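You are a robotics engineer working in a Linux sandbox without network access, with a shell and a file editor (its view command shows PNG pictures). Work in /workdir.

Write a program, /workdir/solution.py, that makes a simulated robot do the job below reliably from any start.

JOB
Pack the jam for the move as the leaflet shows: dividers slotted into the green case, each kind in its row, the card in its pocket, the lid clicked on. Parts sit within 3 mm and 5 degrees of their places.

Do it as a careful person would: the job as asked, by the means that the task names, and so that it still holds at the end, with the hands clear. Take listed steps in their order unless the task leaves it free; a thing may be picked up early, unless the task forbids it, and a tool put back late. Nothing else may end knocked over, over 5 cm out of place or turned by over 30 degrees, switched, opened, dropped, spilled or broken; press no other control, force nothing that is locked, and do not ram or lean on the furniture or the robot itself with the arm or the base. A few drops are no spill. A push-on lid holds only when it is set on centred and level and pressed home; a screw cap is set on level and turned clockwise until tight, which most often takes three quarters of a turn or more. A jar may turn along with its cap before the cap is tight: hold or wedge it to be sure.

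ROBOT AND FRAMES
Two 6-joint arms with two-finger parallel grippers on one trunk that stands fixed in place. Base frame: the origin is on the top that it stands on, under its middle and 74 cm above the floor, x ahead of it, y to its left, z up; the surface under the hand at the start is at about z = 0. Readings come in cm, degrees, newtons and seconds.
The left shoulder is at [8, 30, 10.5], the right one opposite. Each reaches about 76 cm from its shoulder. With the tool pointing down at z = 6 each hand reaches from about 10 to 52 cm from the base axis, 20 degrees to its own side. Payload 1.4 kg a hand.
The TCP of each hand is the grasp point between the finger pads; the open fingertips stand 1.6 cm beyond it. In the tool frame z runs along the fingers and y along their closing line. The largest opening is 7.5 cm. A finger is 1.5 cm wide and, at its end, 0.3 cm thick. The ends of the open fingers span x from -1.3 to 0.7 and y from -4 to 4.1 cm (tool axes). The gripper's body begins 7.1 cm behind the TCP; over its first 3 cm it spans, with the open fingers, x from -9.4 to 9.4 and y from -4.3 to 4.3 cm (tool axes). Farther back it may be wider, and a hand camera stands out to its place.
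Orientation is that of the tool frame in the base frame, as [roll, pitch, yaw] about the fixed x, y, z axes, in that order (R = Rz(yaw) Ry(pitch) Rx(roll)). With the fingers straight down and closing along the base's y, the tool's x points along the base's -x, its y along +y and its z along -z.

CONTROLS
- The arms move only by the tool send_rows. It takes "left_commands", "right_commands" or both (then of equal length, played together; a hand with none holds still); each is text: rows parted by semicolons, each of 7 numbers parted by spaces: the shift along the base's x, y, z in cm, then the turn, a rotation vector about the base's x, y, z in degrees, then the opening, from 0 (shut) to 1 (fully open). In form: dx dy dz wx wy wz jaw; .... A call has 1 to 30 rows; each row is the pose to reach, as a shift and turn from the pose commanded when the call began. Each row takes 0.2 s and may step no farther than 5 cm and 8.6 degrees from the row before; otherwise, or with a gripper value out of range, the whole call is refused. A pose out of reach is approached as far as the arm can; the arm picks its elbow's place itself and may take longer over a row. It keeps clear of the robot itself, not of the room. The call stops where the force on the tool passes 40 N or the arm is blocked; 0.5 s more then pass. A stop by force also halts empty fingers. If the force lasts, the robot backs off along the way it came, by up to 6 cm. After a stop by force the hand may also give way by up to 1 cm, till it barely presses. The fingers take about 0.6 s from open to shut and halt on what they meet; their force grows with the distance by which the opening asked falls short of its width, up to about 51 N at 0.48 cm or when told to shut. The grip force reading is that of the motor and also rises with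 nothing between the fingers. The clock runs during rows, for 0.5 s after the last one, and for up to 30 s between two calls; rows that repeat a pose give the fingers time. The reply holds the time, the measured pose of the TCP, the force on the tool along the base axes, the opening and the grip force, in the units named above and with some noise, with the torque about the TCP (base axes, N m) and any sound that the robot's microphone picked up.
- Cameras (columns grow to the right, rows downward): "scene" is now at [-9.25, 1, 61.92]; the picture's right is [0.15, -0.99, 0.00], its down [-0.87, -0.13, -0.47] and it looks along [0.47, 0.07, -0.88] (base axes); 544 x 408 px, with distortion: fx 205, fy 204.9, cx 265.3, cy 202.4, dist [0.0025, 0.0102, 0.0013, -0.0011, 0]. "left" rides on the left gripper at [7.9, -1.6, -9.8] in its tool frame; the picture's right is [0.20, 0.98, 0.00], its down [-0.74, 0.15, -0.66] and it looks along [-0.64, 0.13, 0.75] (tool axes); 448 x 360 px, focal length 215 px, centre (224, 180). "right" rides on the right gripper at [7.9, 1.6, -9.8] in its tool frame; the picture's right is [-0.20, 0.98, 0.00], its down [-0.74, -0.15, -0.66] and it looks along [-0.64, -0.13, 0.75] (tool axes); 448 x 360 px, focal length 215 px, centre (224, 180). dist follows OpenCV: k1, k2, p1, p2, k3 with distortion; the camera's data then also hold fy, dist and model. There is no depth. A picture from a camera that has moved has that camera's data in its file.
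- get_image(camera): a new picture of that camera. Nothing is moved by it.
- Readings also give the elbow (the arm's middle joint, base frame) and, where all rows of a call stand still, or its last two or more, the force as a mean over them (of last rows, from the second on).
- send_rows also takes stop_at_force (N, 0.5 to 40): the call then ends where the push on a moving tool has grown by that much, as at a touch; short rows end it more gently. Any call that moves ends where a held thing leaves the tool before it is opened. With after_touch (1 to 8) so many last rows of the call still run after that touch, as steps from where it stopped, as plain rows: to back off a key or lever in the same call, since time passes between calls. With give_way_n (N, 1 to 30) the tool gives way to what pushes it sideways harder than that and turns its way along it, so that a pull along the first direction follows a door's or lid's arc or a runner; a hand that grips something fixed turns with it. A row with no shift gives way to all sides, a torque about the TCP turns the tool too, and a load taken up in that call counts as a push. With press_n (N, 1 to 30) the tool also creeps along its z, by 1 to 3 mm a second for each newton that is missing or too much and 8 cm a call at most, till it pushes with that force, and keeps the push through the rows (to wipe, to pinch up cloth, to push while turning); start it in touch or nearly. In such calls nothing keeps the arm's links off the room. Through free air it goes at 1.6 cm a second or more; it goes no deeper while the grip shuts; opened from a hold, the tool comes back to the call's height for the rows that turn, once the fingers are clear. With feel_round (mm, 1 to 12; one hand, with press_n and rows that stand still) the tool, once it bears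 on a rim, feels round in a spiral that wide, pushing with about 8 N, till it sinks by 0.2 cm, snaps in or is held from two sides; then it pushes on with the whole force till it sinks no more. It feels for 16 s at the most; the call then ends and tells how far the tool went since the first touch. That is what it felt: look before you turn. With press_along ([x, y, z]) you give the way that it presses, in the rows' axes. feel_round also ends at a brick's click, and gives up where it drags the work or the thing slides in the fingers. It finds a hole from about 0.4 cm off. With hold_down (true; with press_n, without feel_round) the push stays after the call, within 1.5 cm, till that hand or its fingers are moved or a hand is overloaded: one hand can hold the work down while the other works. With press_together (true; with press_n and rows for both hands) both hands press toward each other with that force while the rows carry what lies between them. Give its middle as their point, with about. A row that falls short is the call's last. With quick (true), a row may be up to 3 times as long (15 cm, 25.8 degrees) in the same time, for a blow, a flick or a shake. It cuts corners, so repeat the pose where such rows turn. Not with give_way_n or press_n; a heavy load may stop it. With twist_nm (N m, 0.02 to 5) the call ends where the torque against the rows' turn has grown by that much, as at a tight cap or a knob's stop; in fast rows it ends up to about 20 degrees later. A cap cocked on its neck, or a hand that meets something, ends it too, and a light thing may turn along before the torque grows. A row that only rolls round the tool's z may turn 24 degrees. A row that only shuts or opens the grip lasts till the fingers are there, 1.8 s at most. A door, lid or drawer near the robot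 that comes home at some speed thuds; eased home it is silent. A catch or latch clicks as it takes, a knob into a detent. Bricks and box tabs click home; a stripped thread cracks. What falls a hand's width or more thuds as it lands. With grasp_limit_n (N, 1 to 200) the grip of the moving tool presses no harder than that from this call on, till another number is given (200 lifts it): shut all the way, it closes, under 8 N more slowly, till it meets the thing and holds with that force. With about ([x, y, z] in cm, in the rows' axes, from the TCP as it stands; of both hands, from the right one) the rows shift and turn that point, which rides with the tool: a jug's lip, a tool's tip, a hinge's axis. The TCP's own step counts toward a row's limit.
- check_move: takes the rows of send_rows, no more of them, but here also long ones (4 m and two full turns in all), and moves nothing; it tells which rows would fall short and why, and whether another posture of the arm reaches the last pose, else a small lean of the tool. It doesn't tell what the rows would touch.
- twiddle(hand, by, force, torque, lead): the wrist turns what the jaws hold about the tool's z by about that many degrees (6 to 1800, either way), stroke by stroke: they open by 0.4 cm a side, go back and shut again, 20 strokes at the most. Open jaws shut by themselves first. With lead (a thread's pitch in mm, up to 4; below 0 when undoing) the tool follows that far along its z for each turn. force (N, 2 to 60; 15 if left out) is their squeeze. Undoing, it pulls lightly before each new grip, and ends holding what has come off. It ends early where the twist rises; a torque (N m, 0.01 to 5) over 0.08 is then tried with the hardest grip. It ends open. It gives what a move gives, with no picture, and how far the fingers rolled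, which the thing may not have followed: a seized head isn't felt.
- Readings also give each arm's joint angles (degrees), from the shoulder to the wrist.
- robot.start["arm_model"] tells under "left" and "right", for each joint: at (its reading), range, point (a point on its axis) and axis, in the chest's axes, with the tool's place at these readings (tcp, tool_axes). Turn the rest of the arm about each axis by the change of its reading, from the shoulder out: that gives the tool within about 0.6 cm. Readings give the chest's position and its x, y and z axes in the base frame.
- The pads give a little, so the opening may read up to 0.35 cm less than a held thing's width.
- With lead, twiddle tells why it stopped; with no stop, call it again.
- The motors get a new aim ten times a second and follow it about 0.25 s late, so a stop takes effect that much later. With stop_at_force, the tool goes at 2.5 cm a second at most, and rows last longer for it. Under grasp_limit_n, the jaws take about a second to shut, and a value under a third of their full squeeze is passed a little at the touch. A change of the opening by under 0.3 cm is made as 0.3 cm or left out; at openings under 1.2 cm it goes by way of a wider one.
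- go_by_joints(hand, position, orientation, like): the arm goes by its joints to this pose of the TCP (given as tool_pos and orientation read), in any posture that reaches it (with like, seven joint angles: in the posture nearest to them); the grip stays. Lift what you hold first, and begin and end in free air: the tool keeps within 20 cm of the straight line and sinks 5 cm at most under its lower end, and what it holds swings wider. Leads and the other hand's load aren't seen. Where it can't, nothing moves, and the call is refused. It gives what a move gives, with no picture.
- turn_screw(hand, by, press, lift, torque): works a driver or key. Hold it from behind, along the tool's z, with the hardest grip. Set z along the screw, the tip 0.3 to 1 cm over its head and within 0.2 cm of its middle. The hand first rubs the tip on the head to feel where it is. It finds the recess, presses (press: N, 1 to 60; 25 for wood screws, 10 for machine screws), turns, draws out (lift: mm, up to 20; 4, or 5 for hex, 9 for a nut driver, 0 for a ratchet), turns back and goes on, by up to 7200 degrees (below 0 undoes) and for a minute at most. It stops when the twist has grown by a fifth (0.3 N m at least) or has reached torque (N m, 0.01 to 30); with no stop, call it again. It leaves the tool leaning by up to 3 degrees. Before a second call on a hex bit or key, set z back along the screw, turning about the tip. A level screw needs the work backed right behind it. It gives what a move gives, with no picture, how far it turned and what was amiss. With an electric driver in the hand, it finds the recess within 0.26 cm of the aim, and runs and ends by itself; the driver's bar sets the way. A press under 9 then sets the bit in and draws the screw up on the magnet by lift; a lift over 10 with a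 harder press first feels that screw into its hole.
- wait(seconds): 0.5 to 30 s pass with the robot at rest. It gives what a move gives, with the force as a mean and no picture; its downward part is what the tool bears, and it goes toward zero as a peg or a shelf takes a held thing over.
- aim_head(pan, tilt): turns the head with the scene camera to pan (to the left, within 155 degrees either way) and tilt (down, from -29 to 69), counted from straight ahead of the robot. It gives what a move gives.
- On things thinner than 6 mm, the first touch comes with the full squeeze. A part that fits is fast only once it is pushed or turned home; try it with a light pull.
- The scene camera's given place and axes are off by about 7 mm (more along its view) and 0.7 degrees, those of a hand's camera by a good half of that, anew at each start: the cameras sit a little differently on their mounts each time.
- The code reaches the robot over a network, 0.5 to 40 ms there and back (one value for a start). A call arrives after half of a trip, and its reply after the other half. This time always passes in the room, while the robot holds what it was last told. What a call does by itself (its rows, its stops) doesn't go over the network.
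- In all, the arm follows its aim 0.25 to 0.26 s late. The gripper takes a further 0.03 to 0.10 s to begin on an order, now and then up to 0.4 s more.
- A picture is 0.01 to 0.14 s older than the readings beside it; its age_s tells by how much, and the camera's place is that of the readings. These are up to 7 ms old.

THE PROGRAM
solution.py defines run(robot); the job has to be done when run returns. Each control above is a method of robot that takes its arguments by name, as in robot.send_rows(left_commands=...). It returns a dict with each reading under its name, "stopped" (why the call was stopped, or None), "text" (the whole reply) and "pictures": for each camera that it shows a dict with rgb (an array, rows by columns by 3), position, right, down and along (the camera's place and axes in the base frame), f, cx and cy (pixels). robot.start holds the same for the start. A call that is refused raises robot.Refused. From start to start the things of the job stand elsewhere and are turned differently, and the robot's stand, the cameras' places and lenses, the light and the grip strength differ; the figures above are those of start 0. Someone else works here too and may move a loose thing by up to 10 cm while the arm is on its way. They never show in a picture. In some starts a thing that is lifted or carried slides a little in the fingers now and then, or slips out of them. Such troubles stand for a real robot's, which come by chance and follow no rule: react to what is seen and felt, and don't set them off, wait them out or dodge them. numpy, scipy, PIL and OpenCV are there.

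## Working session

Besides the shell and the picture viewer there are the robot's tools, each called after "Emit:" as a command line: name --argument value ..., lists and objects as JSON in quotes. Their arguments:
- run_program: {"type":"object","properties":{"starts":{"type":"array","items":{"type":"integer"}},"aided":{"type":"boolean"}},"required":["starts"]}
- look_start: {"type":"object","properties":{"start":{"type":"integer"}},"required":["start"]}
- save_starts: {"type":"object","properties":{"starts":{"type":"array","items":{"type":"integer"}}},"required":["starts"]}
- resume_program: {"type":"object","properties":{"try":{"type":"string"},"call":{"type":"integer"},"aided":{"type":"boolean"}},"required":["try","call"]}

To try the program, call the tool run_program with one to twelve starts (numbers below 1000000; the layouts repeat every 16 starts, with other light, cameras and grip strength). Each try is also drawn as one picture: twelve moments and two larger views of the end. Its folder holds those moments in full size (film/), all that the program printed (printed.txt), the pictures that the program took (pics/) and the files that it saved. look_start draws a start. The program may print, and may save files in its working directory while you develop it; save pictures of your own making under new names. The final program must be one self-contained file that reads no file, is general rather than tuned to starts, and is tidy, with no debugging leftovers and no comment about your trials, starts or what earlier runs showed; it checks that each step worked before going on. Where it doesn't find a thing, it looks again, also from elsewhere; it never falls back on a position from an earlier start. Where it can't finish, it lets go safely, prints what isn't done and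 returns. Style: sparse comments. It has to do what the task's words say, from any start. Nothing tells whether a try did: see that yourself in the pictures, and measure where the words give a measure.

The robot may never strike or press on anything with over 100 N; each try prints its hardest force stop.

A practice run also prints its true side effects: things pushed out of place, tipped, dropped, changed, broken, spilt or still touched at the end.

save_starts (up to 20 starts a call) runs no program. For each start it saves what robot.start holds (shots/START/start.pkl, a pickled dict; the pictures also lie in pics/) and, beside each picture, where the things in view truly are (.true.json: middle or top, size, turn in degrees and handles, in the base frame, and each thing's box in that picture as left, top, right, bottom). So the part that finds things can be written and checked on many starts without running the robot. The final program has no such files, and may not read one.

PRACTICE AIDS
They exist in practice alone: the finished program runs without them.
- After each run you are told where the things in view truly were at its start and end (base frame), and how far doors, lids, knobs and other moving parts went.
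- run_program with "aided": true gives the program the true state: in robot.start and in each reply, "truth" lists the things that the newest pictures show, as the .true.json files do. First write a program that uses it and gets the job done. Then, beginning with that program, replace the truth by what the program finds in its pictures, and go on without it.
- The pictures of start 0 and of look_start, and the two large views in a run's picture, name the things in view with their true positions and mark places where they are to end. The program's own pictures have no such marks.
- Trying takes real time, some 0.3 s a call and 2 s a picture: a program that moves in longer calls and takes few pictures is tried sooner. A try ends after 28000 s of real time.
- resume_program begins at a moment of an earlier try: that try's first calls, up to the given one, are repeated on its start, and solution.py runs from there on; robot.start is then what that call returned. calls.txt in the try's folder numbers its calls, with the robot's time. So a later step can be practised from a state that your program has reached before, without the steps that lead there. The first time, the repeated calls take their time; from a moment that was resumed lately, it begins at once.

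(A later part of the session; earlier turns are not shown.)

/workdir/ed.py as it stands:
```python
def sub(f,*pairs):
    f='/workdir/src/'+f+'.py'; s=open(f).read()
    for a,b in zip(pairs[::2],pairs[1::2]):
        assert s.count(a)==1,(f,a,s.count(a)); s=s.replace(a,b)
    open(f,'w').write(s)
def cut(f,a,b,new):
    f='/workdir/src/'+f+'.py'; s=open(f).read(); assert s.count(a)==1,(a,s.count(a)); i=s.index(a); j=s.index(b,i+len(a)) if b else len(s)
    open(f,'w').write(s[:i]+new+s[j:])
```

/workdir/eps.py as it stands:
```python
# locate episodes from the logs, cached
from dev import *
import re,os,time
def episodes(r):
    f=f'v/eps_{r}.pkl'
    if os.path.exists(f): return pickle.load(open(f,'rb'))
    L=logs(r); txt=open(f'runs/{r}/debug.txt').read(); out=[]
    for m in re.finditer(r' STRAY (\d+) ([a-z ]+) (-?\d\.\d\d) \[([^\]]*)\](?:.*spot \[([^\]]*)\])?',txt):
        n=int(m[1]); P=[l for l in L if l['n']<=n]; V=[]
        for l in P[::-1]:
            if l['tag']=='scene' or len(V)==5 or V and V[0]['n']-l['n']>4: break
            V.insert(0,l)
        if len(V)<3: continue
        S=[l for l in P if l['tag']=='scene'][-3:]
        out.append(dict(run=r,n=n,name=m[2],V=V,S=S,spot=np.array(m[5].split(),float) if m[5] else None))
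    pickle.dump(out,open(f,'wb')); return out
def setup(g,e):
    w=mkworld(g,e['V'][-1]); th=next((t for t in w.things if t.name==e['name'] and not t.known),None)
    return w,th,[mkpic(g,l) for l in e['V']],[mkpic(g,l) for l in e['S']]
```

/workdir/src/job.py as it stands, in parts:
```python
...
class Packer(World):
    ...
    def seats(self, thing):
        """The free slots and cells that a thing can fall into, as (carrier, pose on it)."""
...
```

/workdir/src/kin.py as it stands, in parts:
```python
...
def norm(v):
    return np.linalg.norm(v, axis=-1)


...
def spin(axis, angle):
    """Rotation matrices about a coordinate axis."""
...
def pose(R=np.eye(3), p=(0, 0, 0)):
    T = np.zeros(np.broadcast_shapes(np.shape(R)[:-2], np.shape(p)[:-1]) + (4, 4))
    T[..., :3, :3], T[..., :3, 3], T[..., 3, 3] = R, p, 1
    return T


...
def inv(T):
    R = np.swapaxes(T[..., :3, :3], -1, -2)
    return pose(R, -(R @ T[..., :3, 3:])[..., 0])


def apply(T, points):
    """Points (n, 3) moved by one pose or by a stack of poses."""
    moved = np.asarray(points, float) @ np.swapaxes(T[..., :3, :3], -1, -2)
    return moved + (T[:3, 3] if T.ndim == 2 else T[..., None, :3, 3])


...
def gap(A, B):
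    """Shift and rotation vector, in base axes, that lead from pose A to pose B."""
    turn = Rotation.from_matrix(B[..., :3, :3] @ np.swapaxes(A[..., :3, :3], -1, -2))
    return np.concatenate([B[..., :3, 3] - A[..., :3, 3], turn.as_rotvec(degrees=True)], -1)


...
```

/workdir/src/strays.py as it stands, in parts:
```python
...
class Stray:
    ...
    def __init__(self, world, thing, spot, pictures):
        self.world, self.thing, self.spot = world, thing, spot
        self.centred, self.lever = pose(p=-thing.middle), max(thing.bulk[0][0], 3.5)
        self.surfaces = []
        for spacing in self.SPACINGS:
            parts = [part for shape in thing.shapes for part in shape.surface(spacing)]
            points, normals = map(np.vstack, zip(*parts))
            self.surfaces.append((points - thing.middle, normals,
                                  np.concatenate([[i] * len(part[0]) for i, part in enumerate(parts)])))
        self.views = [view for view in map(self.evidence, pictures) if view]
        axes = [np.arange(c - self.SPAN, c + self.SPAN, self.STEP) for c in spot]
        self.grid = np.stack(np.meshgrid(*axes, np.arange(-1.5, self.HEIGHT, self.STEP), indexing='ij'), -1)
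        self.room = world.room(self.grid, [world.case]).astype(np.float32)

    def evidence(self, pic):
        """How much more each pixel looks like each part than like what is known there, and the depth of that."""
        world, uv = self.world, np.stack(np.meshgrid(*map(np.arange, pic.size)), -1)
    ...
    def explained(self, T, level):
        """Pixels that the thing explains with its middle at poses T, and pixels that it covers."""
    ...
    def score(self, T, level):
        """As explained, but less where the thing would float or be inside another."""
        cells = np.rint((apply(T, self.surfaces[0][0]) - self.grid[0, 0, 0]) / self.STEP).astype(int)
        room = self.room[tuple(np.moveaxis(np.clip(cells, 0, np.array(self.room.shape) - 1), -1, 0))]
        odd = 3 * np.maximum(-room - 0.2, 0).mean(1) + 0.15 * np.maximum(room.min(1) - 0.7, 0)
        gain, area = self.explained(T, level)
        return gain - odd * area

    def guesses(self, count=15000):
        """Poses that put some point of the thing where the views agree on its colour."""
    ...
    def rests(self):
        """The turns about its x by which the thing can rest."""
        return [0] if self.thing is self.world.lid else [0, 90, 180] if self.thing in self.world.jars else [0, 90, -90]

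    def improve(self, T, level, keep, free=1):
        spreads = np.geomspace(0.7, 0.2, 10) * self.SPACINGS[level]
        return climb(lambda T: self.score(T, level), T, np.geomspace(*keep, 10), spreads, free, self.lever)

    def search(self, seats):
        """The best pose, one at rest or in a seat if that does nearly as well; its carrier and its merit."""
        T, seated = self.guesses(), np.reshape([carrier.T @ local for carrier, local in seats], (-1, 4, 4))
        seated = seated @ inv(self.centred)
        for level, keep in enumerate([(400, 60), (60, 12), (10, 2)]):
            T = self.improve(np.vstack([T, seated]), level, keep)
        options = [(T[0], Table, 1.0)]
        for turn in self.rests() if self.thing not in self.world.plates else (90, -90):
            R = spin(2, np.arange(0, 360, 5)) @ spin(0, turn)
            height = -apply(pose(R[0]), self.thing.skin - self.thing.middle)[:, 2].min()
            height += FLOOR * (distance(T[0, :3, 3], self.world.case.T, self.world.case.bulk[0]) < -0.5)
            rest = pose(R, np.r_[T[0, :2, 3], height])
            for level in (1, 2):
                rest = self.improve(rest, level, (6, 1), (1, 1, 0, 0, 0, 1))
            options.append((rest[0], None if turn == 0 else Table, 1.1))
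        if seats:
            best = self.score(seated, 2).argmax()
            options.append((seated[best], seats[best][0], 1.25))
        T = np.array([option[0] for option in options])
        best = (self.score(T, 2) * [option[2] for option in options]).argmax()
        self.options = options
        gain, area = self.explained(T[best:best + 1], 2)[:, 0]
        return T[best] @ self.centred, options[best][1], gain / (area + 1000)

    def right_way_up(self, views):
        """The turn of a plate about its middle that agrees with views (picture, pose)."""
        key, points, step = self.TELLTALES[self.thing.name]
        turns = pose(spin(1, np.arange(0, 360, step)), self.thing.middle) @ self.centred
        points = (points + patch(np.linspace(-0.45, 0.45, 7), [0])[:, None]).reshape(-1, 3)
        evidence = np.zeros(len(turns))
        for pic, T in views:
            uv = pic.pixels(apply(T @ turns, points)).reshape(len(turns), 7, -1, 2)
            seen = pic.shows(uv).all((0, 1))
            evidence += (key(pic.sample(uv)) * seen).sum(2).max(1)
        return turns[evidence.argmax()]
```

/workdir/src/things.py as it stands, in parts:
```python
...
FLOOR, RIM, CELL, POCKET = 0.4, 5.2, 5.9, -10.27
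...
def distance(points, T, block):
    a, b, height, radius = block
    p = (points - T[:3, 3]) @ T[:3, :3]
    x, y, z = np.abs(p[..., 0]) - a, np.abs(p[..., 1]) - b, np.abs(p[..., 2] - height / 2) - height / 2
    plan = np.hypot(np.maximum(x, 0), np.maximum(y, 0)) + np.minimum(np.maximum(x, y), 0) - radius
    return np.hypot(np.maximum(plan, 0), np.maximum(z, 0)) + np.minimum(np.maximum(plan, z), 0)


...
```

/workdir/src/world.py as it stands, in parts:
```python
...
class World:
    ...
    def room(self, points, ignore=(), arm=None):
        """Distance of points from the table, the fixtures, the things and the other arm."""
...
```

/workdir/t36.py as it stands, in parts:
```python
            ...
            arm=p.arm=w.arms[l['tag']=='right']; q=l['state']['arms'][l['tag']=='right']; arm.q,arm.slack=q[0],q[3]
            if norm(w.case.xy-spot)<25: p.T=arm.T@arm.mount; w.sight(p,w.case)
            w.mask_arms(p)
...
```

```bash
cd /workdir && sleep 560; cat v/t36_a.txt v/t36_b.txt | cut -c1-130 | grep -E '^(BAD|   ) (23_[2356]|24_)' | grep -v 'm0.[789].*tilt 9./9'; pgrep -f t36.py | wc -l
```

```text
BAD 23_3 174 white  m0.47 table d0 [ 0.5  0.3 -1. ] tilt 0/3 [-0.19 -0.19  0.16] 7200 25s
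    23_3 186 white  m0.59 table d0 [ 0.4 -0.2  0.8] tilt 0/2 [-0.58 -0.58  0.17] 3651 26s
    23_3 216 white  m0.57 table d11 [ 0.1  0.  -0.5] tilt 0/3 [-0.4  -0.4  -0.21] 5803 15s
    23_3 228 white  m0.42 table d11 [ 0.1  0.2 -1. ] tilt 0/2 [-0.08 -0.08  0.28] 4584 17s
BAD 23_3 261 white  m0.55 table d10 [ 0.2  0.3 -1. ] tilt 0/2 [-0.17 -0.17  0.13] 6018 17s
BAD 23_3 273 white  m0.51 table d10 [ 0.1 -0.  -1.1] tilt 0/1 [-0.03 -0.03  0.02] 5645 19s
BAD 23_3 305 white  m0.55 table d10 [ 0.2  0.3 -1. ] tilt 0/2 [-0.14 -0.14  0.17] 6008 17s
BAD 23_3 317 white  m0.53 table d10 [ 0.  -0.  -1.1] tilt 0/3 [-0.08 -0.08  0.03] 6043 17s
    23_6 95 white  m0.49 case d0 [0.1 0.1 0. ] tilt 0/0 [-1.9  -1.9   0.81] 7962 19s
BAD 23_6 104 white  m0.56 table d0 [ 15.3 -22.6 -14.9] tilt 0/67 [-0.49 -0.49  0.21] 2094 14s
    24_1 305 cherry m0.54 case d1 [-0.2  0.1  0. ] tilt 0/0 [ 0.96 -0.04  0.02  0.96] 9451 14s
    24_1 332 cherry m0.56 case d3 [-0.5  0.   0. ] tilt 0/0 [ 0.97 -0.02  0.01  0.97] 8724 8s
    24_1 359 cherry m0.47 case d8 [0.  0.2 0. ] tilt 0/0 [0.98 0.13 0.03 0.96] 7205 8s
    24_1 388 cherry m0.45 case d11 [-0.3  0.   0. ] tilt 0/0 [ 0.99  0.05 -0.12  0.96] 6168 8s
    24_1 400 cherry m0.53 case d1 [-0.3 -0.   0. ] tilt 0/0 [ 0.96 -0.07  0.02  0.93] 9481 10s
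    24_1 428 cherry m0.31 None d12 [-0.4 -0.7  0. ] tilt 0/0 [ 0.96  0.02 -0.16  0.74] 2532 9s
    24_1 440 cherry m0.51 case d1 [-0.5  0.   0. ] tilt 0/0 [ 0.96 -0.06  0.03  0.89] 9548 8s
    24_1 471 cherry m0.51 case d2 [-0.4  0.1  0. ] tilt 0/0 [ 0.98 -0.08  0.01  0.94] 8217 8s
    24_1 498 cherry m0.48 case d9 [0.  0.1 0. ] tilt 0/0 [0.98 0.09 0.01 0.97] 7277 8s
    24_1 526 cherry m0.36 case d11 [0.4 0.3 0. ] tilt 0/0 [ 0.98  0.03 -0.04  0.9 ] 4240 7s
    24_1 538 cherry m0.52 case d1 [-0.2  0.3  0. ] tilt 0/0 [ 0.97 -0.08 -0.    0.94] 9217 8s
    24_1 565 cherry m0.55 case d2 [-0.4  0.   0. ] tilt 0/0 [ 0.97 -0.06 -0.    0.97] 8727 7s
    24_1 592 cherry m0.54 case d3 [-0.4  0.3  0. ] tilt 0/0 [ 0.97 -0.04  0.02  0.96] 8585 8s
    24_1 620 cherry m0.46 case d7 [0.  0.4 0. ] tilt 0/0 [ 0.99 -0.04 -0.02  0.94] 6822 8s
BAD 24_1 653 cherry m0.51 None d0 [ 1.5 -0.   0. ] tilt 0/0 [0.98 0.11 0.1  0.19] 8931 7s
BAD 24_1 706 cherry m0.15 table d34 [ 1.3 -3.1 -2.1] tilt 90/52 [ 0.09  0.83  0.07 -1.57] 285 7s
BAD 24_1 718 cherry m0.49 table d10 [-4.9 -4.7 -0.9] tilt 90/95 [ 0.49  0.87  0.17 -0.22] 12828 8s
BAD 24_1 755 cherry m0.47 table d6 [-4.9 -4.5 -1. ] tilt 90/95 [ 0.54  0.89  0.1  -0.43] 10941 8s
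    24_1 915 peach  m0.50 None d1 [-0.1 -0.8  0. ] tilt 0/0 [ 0.96 -0.33 -0.7   0.  ] 7640 6s
BAD 24_1 968 peach  m0.72 table d901 [ -796.6   391.2 -6082.5] tilt 58/108 [0.36 0.59 0.27 0.  ] 6664 6s
BAD 24_1 980 peach  m0.14 table d910 [ -848.8   335.5 -6074.6] tilt 58/90 [ 0.93  0.97 -0.62  0.  ] 448 5s
BAD 24_1 991 peach  m0.19 table d918 [ -844.8   344.5 -6076.6] tilt 58/55 [ 0.74  0.81 -0.38  0.  ] 835 5s
BAD 24_1 1002 peach  m0.00 table d988 [ -816.9   443.1 -6076. ] tilt 58/0 [nan nan nan nan] 0 4s
BAD 24_1 1035 peach  m0.72 table d99 [99. 99. 99.] tilt -1/112 [0.36 0.6  0.26 0.  ] 6629 6s
BAD 24_1 1047 peach  m0.13 table d99 [99. 99. 99.] tilt -1/90 [ 0.93  0.96 -0.69  0.  ] 455 5s
BAD 24_1 1058 peach  m0.00 table d99 [99. 99. 99.] tilt -1/0 [nan nan nan nan] 0 6s
BAD 24_1 1069 peach  m0.12 table d99 [99. 99. 99.] tilt -1/90 [ 0.37  0.98 -1.32  0.  ] 596 7s
BAD 24_1 1102 peach  m0.72 table d99 [99. 99. 99.] tilt -1/111 [0.34 0.59 0.23 0.  ] 6585 8s
BAD 24_1 1114 peach  m0.11 table d99 [99. 99. 99.] tilt -1/90 [ 0.92  0.97 -0.86  0.  ] 386 7s
BAD 24_1 1125 peach  m0.19 table d99 [99. 99. 99.] tilt -1/56 [ 0.74  0.81 -0.4   0.  ] 838 5s
BAD 24_1 1136 peach  m0.00 table d99 [99. 99. 99.] tilt -1/0 [nan nan nan nan] 0 5s
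BAD 24_1 1169 peach  m0.72 table d99 [99. 99. 99.] tilt -1/110 [0.36 0.59 0.22 0.  ] 6627 8s
BAD 24_1 1181 peach  m0.13 table d99 [99. 99. 99.] tilt -1/90 [ 0.93  0.99 -0.81  0.  ] 420 10s
BAD 24_1 1192 peach  m0.15 table d99 [99. 99. 99.] tilt -1/90 [ 0.74  0.96 -0.35  0.  ] 727 8s
BAD 24_1 1203 peach  m0.00 table d99 [99. 99. 99.] tilt -1/0 [nan nan nan nan] 0 8s
    24_1 1254 fig ja m0.47 table d10 [0.1 0.1 0. ] tilt 90/90 [ 0.09  0.97  0.01 -0.16] 9684 12s
    24_1 1264 fig ja m0.53 table d1 [-0.1 -0.3  0. ] tilt 90/90 [ 0.18  0.99  0.01 -0.08] 13039 11s
BAD 24_1 1344 fig ja m0.13 table d1 [-20.8   0.2   0.5] tilt 180/90 [-2.06  1.61  0.66 -1.03] 513 11s
    24_1 1861 lid m0.88 None d6 [0.4 0.3 0. ] tilt 0/0 [1.] 131753 49s
    24_4 226 cherry m0.43 None d0 [0.3 0.6 0. ] tilt 0/0 [ 0.93 -0.16 -0.61  0.  ] 6644 11s
    23_2 89 white  m0.33 table d7 [-0.  0. -1.] tilt 0/6 [ 0.25  0.25 -0.14] 4816 17s
BAD 23_2 123 white  m0.44 table d99 [99. 99. 99.] tilt -1/6 [-0. -0. -1.] 6286 16s
    23_5 91 white  m0.64 table d3 [-0.3 -0.1 -0.2] tilt 0/1 [-0.04 -0.04 -0.74] 9757 28s
    23_5 153 white  m0.88 table d4 [-0.1  0.1 -0. ] tilt 70/77 [ 0.55  0.55 -0.02] 41135 25s
    23_5 247 blue d m0.54 case d0 [-0.5 -0.4  0. ] tilt 0/0 [-0.6  -0.6   0.83] 8723 24s
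    24_0 242 cherry m0.56 None d0 [ 0.1 -0.2  0. ] tilt 0/0 [ 0.96 -0.28 -0.56 -0.05] 9262 13s
    24_0 425 peach  m0.56 None d7 [0.  0.1 0. ] tilt 0/0 [ 0.97 -0.06 -0.57 -0.47] 8647 12s
    24_0 467 peach  m0.59 table d2 [-0.  -0.2  0. ] tilt 90/90 [ 0.02  0.99 -0.01 -0.06] 12939 14s
    24_0 539 peach  m0.55 None d8 [-0.1 -0.   0. ] tilt 0/0 [ 0.95  0.01 -0.47 -0.14] 7336 14s
    24_0 933 peach  m0.63 table d3 [ 0.2 -0.1  0.2] tilt 180/177 [ 0.09  0.46  0.38 -0.2 ] 11136 16s
    24_0 945 fig ja m0.70 None d0 [ 0.5 -0.4  0. ] tilt 0/0 [ 0.97 -0.2  -0.43  0.  ] 11200 15s
    24_0 1017 peach  m0.61 table d1 [0.1 0.1 0.2] tilt 180/178 [ 0.07  0.42  0.4  -0.11] 10548 15s
    24_0 1029 fig ja m0.61 case d0 [-0.1 -0.3  0. ] tilt 0/0 [ 0.97 -0.3  -0.2   0.94] 10055 13s
    24_0 1071 peach  m0.63 table d1 [0.  0.  0.2] tilt 180/179 [ 0.06  0.48  0.39 -0.15] 10717 14s
    24_0 1081 fig ja m0.49 table d3 [ 0.2 -0.   0. ] tilt 90/90 [ 0.38  0.97  0.08 -0.5 ] 7639 14s
    24_0 1170 peach  m0.61 table d1 [0.1 0.  0.2] tilt 180/178 [ 0.06  0.48  0.37 -0.18] 10464 11s
    24_0 1180 fig ja m0.40 table d11 [-0.  -0.2  0. ] tilt 90/90 [ 0.35  0.97 -0.02 -2.62] 3252 8s
    24_0 1190 fig ja m0.52 table d0 [-0.1  0.   0. ] tilt 90/90 [ 0.3   0.96  0.1  -0.53] 9264 7s
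    24_0 1298 lid m0.29 table d8 [0.1 0.2 0.1] tilt 7/7 [0.78] 44479 34s
    24_0 1309 peach  m0.62 table d1 [0.1 0.1 0.2] tilt 180/180 [ 0.08  0.48  0.41 -0.22] 10652 7s
    24_3 249 cherry m0.60 None d2 [-0.4 -0.1  0. ] tilt 0/0 [ 0.98 -0.14 -0.47  0.  ] 11524 7s
BAD 24_3 408 cherry m0.34 case d16 [0.  0.3 2.2] tilt 51/0 [ 0.83  0.49 -0.33  0.84] 4769 7s
    24_3 420 cherry m0.40 table d0 [ 0.1 -0.1  0.4] tilt 51/47 [ 0.79  0.5  -0.21  0.76] 10900 7s
    24_3 499 peach  m0.58 table d12 [-0.2  0.4  0. ] tilt 90/90 [ 0.37  0.94  0.21 -0.12] 8801 7s
    24_3 562 peach  m0.64 table d3 [ 0.4  0.4 -0.2] tilt 180/176 [0.01 0.46 0.32 0.  ] 9806 6s
    24_3 751 peach  m0.55 table d14 [-0.7 -0.6  0. ] tilt 90/90 [ 0.53  0.99  0.04 -0.22] 4889 7s
    24_3 763 peach  m0.62 table d0 [-0.3 -0.3  0. ] tilt 90/90 [0.03 1.   0.02 0.  ] 16198 7s
    24_3 959 fig ja m0.57 table d15 [ 0.  -0.3  0. ] tilt 90/90 [ 0.03  0.98 -0.17 -1.13] 5844 8s
    24_3 971 fig ja m0.61 table d0 [ 0.1 -0.4  0. ] tilt 90/90 [ 0.21  0.99  0.11 -0.21] 13529 7s
    24_3 1008 fig ja m0.62 table d0 [ 0.  -0.4  0. ] tilt 90/90 [ 0.2   0.99  0.11 -0.21] 13464 7s
    24_3 1045 fig ja m0.60 table d0 [ 0.1 -0.2  0. ] tilt 90/90 [ 0.21  0.99  0.11 -0.23] 13063 7s
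    24_3 1082 fig ja m0.61 table d0 [ 0.1 -0.2  0. ] tilt 90/90 [ 0.21  0.99  0.11 -0.22] 13345 7s
    24_3 1119 fig ja m0.60 table d0 [ 0.2 -0.4  0. ] tilt 90/90 [ 0.2   0.99  0.11 -0.21] 13120 7s
    24_3 1156 fig ja m0.61 table d0 [ 0.1 -0.3  0. ] tilt 90/90 [ 0.2   0.98  0.11 -0.22] 13336 7s
BAD 24_3 1213 lid m0.85 None d9 [0.3 0.2 1.1] tilt 7/0 [0.93] 112901 36s
BAD 24_3 1225 lid m0.91 None d0 [0.2 0.2 1.1] tilt 7/0 [0.94] 164591 45s
BAD 24_5 232 cherry m0.50 table d9 [ 0.6 -0.1  0.2] tilt 57/29 [ 0.73  0.68 -0.26 -0.11] 8504 10s
BAD 24_5 375 cherry m0.29 None d12 [ 1.3  0.5 -0.9] tilt 90/0 [ 0.97  0.92 -0.56 -0.99] 4192 12s
    24_5 387 cherry m0.28 table d0 [0.1 0.1 0. ] tilt 90/90 [ 0.82  0.93 -0.64 -0.21] 6566 11s
    24_5 415 cherry m0.40 table d3 [ 0.2  0.1 -0.1] tilt 90/90 [ 0.44  0.97 -0.26 -0.15] 9446 15s
    24_5 540 peach  m0.57 case d0 [-0.1 -0.1  0. ] tilt 0/0 [ 0.98 -0.18 -0.1   0.98] 10951 14s
    24_5 584 peach  m0.34 None d5 [-0.1  0.1  0. ] tilt 0/0 [ 0.94 -0.22 -0.99 -0.38] 6502 15s
    24_5 710 peach  m0.58 None d8 [ 0.3 -0.1  0. ] tilt 0/0 [ 0.98 -0.03 -0.46  0.  ] 10443 11s
2
```

```bash
cd /workdir && SHOW=1 python t36.py 022_start4:151,410 023_start0:427 023_start3:174,261 023_start5:91 022_start1:428 | cut -c1-130
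```

```text
BAD 22_4 151 white  m0.20 table d1 [-0.7 -0.1 -1. ] tilt 0/4 [-0.04 -0.04 -0.39] 2836 26s
    22_4 410 card m0.44 table d1 [-0.3  0.1 -0.8] tilt 1/90 [0.  0.  0.3] 3559 12s
BAD 23_0 427 blue d m0.54 table d1 [ 0.3  0.2 -1. ] tilt 0/1 [-0.1  -0.1   0.56] 7535 23s
BAD 23_3 174 white  m0.47 table d0 [ 0.5  0.3 -1. ] tilt 0/3 [-0.19 -0.19  0.16] 7200 21s
BAD 23_3 261 white  m0.55 table d10 [ 0.2  0.3 -1. ] tilt 0/2 [-0.17 -0.17  0.13] 6018 22s
    23_5 91 white  m0.64 table d3 [-0.3 -0.1 -0.2] tilt 0/1 [-0.04 -0.04 -0.74] 9757 24s
    22_1 428 blue d m0.72 table d7 [ 0.2 -0.  -0.2] tilt 0/1 [-0.   -0.   -0.29] 12838 26s
```

View /workdir/v/a.png

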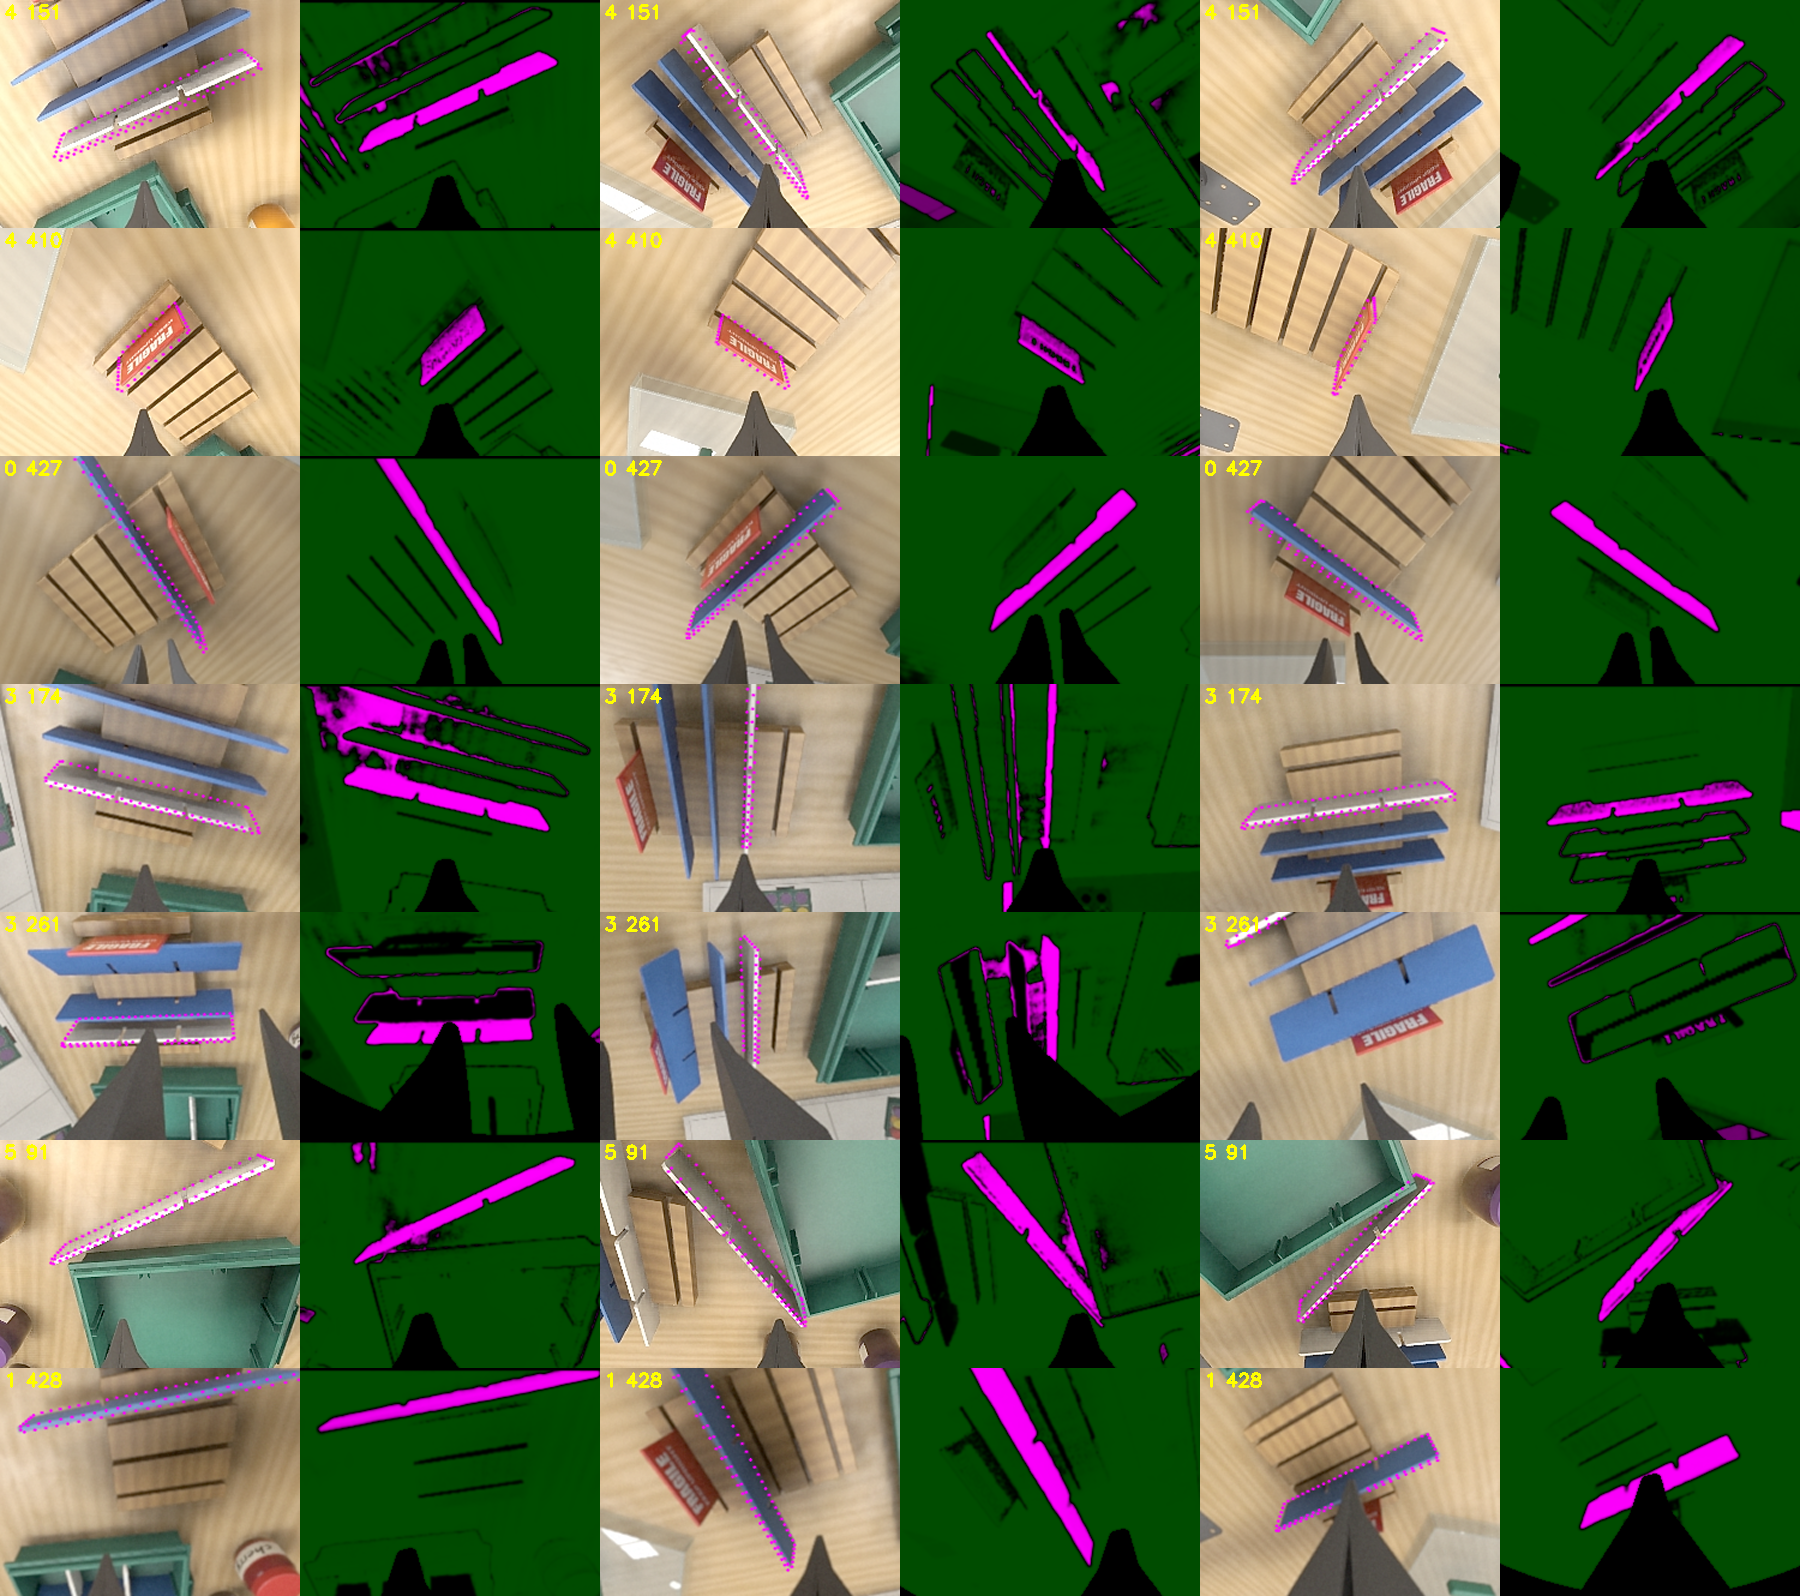

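```bash
cd /workdir && cat ed.py && cat > e1.py <<'EOF'
from ed import *
sub('src/strays.py',
"""        self.room = world.room(self.grid, [world.case]).astype(np.float32)
""",
"""        self.room = world.room(self.grid, [world.case]).astype(np.float32)
        if thing in world.plates:
            self.room = np.maximum(self.room, np.minimum(world.room(self.grid, [world.case, world.rack]), 0))
""")
cut('src/strays.py', "    def search(self, seats):", "    def right_way_up", '''    def rest(self, T):
        """The best pose to be had by sliding poses T about on their level."""
        for level in (1, 2):
            T = self.improve(T, level, (6, 1), (1, 1, 0, 0, 0, 1))
        return T[0]

    def search(self, seats):
        """The best pose, one at rest or in a seat if that does nearly as well; its carrier and its merit."""
        thing, case = self.thing, self.world.case
        seated = np.reshape([carrier.T @ local for carrier, local in seats], (-1, 4, 4)) @ inv(self.centred)
        T = self.guesses()
        for level, keep in enumerate([(400, 60), (60, 12), (10, 2)]):
            T = self.improve(np.vstack([T, seated]), level, keep)
        bonus = 1.03 if thing is self.world.lid else 1.12
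        options = [(T[0], T[0], Table, 1.0)]
        for turn in (90, -90) if thing in self.world.plates else self.rests():
            R = spin(2, np.arange(0, 360, 5)) @ spin(0, turn)
            height = -apply(pose(R[0]), thing.skin - thing.middle)[:, 2].min()
            inside = distance(T[0, :3, 3], case.T, case.bulk[0]) < -0.5
            rest = self.rest(pose(R, np.r_[T[0, :2, 3], height + FLOOR * inside]))
            options.append((rest, rest, Table if turn or inside else None, bonus))
        if seats:
            rest = self.rest(seated)
            off = norm(gap(rest, seated) * [1, 1, 1, 0, 0, 0.15 * (thing not in self.world.jars)])
            options += [(rest, seated[off.argmin()], seats[off.argmin()][0], bonus + 0.05)] * int(off.min() < 1.2)
        seen, T, carriers, bonus = zip(*options)
        best = (self.score(np.array(seen), 2) * bonus).argmax()
        self.options = options
        gain, area = self.score(seen[best][None], 2)[0], self.explained(seen[best][None], 2)[1, 0]
        return T[best] @ self.centred, carriers[best], gain / (area + 1000)

''')
EOF
python e1.py && sed -i 's/if norm(w.case.xy-spot)<25: p.T=arm.T@arm.mount; w.sight(p,w.case)/p.T=arm.T@arm.mount\n            for b in (w.case,w.rack):\n                if b.known and norm(b.xy-spot)<25: w.sight(p,b)/' t36.py && (python t36.py 022_start4 023_start3:174,186,261,273 023_start2:89 023_start6 > v/t36_a.txt 2>&1 & SHOW=1 python t36.py 024_start5:232,375,387 024_start3:408,420,1225 023_start0:427 022_start1:365,428 022_start5:251 024_start1:305,428 > v/t36_b.txt 2>&1; wait; cat v/t36_a.txt v/t36_b.txt | cut -c1-130)
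```

```text
def sub(f,*pairs):
    f='/workdir/src/'+f+'.py'; s=open(f).read()
    for a,b in zip(pairs[::2],pairs[1::2]):
        assert s.count(a)==1,(f,a,s.count(a)); s=s.replace(a,b)
    open(f,'w').write(s)
def cut(f,a,b,new):
    f='/workdir/src/'+f+'.py'; s=open(f).read(); assert s.count(a)==1,(a,s.count(a)); i=s.index(a); j=s.index(b,i+len(a)) if b else len(s)
    open(f,'w').write(s[:i]+new+s[j:])Traceback (most recent call last):
  File "/workdir/e1.py", line 2, in <module>
    sub('src/strays.py',
    ~~~^^^^^^^^^^^^^^^^^
    """        self.room = world.room(self.grid, [world.case]).astype(np.float32)
    ^^^^^^^^^^^^^^^^^^^^^^^^^^^^^^^^^^^^^^^^^^^^^^^^^^^^^^^^^^^^^^^^^^^^^^^^^^^^^
    ...<3 lines>...
                self.room = np.maximum(self.room, np.minimum(world.room(self.grid, [world.case, world.rack]), 0))
                ^^^^^^^^^^^^^^^^^^^^^^^^^^^^^^^^^^^^^^^^^^^^^^^^^^^^^^^^^^^^^^^^^^^^^^^^^^^^^^^^^^^^^^^^^^^^^^^^^
    """)
    ^^^^
  File "/workdir/ed.py", line 2, in sub
    f='/workdir/src/'+f+'.py'; s=open(f).read()
                                 ~~~~^^^
FileNotFoundError: [Errno 2] No such file or directory: '/workdir/src/src/strays.py.py'
```

```bash
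cd /workdir && sed -i "s#'src/strays.py'#'strays'#" e1.py && python e1.py && sed -i 's/if norm(w.case.xy-spot)<25: p.T=arm.T@arm.mount; w.sight(p,w.case)/p.T=arm.T@arm.mount\n            for b in (w.case,w.rack):\n                if b.known and norm(b.xy-spot)<25: w.sight(p,b)/' t36.py && (python t36.py 022_start4 023_start3:174,186,261,273 023_start2:89 023_start6 > v/t36_a.txt 2>&1 & SHOW=1 python t36.py 024_start5:232,375,387 024_start3:408,420,1225 023_start0:427 022_start1:365,428 022_start5:251 024_start1:305,428 > v/t36_b.txt 2>&1; wait; cat v/t36_a.txt v/t36_b.txt | cut -c1-130)
```

```text
    22_4 89 white  m0.36 table d3 [-0.1  0.2 -0.2] tilt 0/3 [0.01 0.01 0.29] 5776 30s
    22_4 151 white  m0.37 rack d1 [-0.2  0.1  0. ] tilt 0/0 [-0.02 -0.02  0.87] 5293 28s
    22_4 163 white  m0.68 rack d1 [-0. -0.  0.] tilt 0/0 [0.14 0.14 0.98] 7694 30s
    22_4 235 blue d m0.71 case d0 [ 0.4 -0.2  0. ] tilt 0/0 [-0.66 -0.66  0.99] 9264 28s
    22_4 297 blue d m0.81 table d2 [ 0.2 -0.1  0.1] tilt 90/88 [0.42 0.42] 35160 30s
    22_4 410 card m0.51 rack d1 [-0.   0.1  0. ] tilt 1/0 [0.   0.   0.96] 4002 17s
    23_3 174 white  m0.58 rack d0 [0.3 0.2 0. ] tilt 0/0 [0.06 0.06 0.94] 7939 36s
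    23_3 186 white  m0.57 rack d0 [ 0.1 -0.1  0. ] tilt 0/0 [-0.17 -0.17  0.97] 5086 27s
    23_3 261 white  m0.62 rack d10 [0.1 0.6 0. ] tilt 0/0 [0.01 0.01 0.9 ] 6392 22s
    23_3 273 white  m0.55 rack d10 [0.1 0.6 0. ] tilt 0/0 [0.21 0.21 0.87] 6008 24s
    23_2 89 white  m0.38 rack d7 [ 0.1 -0.   0. ] tilt 0/0 [0.38 0.38 0.87] 6025 23s
    23_6 95 white  m0.52 case d0 [0.1 0.1 0. ] tilt 0/0 [-1.9  -1.9   0.86] 7962 19s
BAD 23_6 104 white  m0.56 table d0 [ 15.3 -22.6 -14.9] tilt 0/67 [-0.49 -0.49  0.29] 2094 13s

BAD 24_4 1230 fig ja m0.32 table d0 [-11.4  -0.8 -15.7] tilt 90/123 [-1.26 -0.97 -1.79 -0.54] 3365 18s
    24_9 259 cherry m0.63 table d7 [-0.2 -0.3 -0. ] tilt 0/3 [ 0.23  0.06 -0.15] 12357 23s
    24_9 377 peach  m0.63 None d6 [-0.1  0.2  0. ] tilt 0/0 [ 0.98 -0.03 -0.46] 10121 21s
    24_9 410 peach  m0.57 None d4 [ 0.2 -0.5  0. ] tilt 0/0 [ 0.93 -0.01 -0.46] 9299 22s
    24_9 613 fig ja m0.63 case d0 [-0.1 -0.1  0. ] tilt 0/0 [ 0.97 -0.19 -0.18  0.97] 9637 22s
    24_9 677 fig ja m0.57 table d1 [ 0.  -0.3  0. ] tilt 90/90 [0.16 0.99 0.01] 12278 22s
    24_9 895 lid m0.84 None d4 [0.4 0.  0. ] tilt 0/0 [0.99] 145074 92s
BAD 24_5 232 cherry m0.50 table d9 [ 0.6 -0.1  0.2] tilt 57/29 [ 0.73  0.68 -0.26] 8504 18s
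BAD 24_5 375 cherry m0.29 None d12 [ 1.3  0.5 -0.9] tilt 90/0 [ 0.97  0.92 -0.56 -0.93] 4192 22s
    24_5 387 cherry m0.27 table d0 [0.1 0.1 0. ] tilt 90/90 [ 0.82  0.93 -0.64 -0.2 ] 6566 23s
BAD 24_3 408 cherry m0.36 case d16 [0.  0.3 2.2] tilt 51/0 [ 0.83  0.49 -0.33  0.86] 4769 23s
    24_3 420 cherry m0.40 table d0 [ 0.1 -0.1  0.4] tilt 51/47 [ 0.79  0.5  -0.21] 10900 21s
    24_3 1225 lid m0.85 table d0 [ 0.4  0.3 -0.4] tilt 7/9 [0.94] 164591 85s
BAD 23_0 427 blue d m0.51 table d1 [ 1.6 -0.6  1. ] tilt 0/1 [-0.68 -0.68  0.57] 6033 32s
    22_1 365 blue d m0.70 case d0 [ 0.1 -0.1  0. ] tilt 0/0 [-0.32 -0.32  0.92] 10496 22s
    22_1 428 blue d m0.72 table d7 [ 0.1 -0.  -0.1] tilt 0/0 [-0. -0.] 12814 25s
    22_5 251 blue d m0.67 case d0 [0. 0. 0.] tilt 0/0 [-0.62 -0.62  1.  ] 8942 21s
    24_1 305 cherry m0.54 case d1 [-0.2  0.1  0. ] tilt 0/0 [ 0.96 -0.04  0.02  0.96] 9451 16s
    24_1 428 cherry m0.31 case d12 [-0.  0.  0.] tilt 0/0 [ 0.96  0.02 -0.16  0.96] 2532 16s
```

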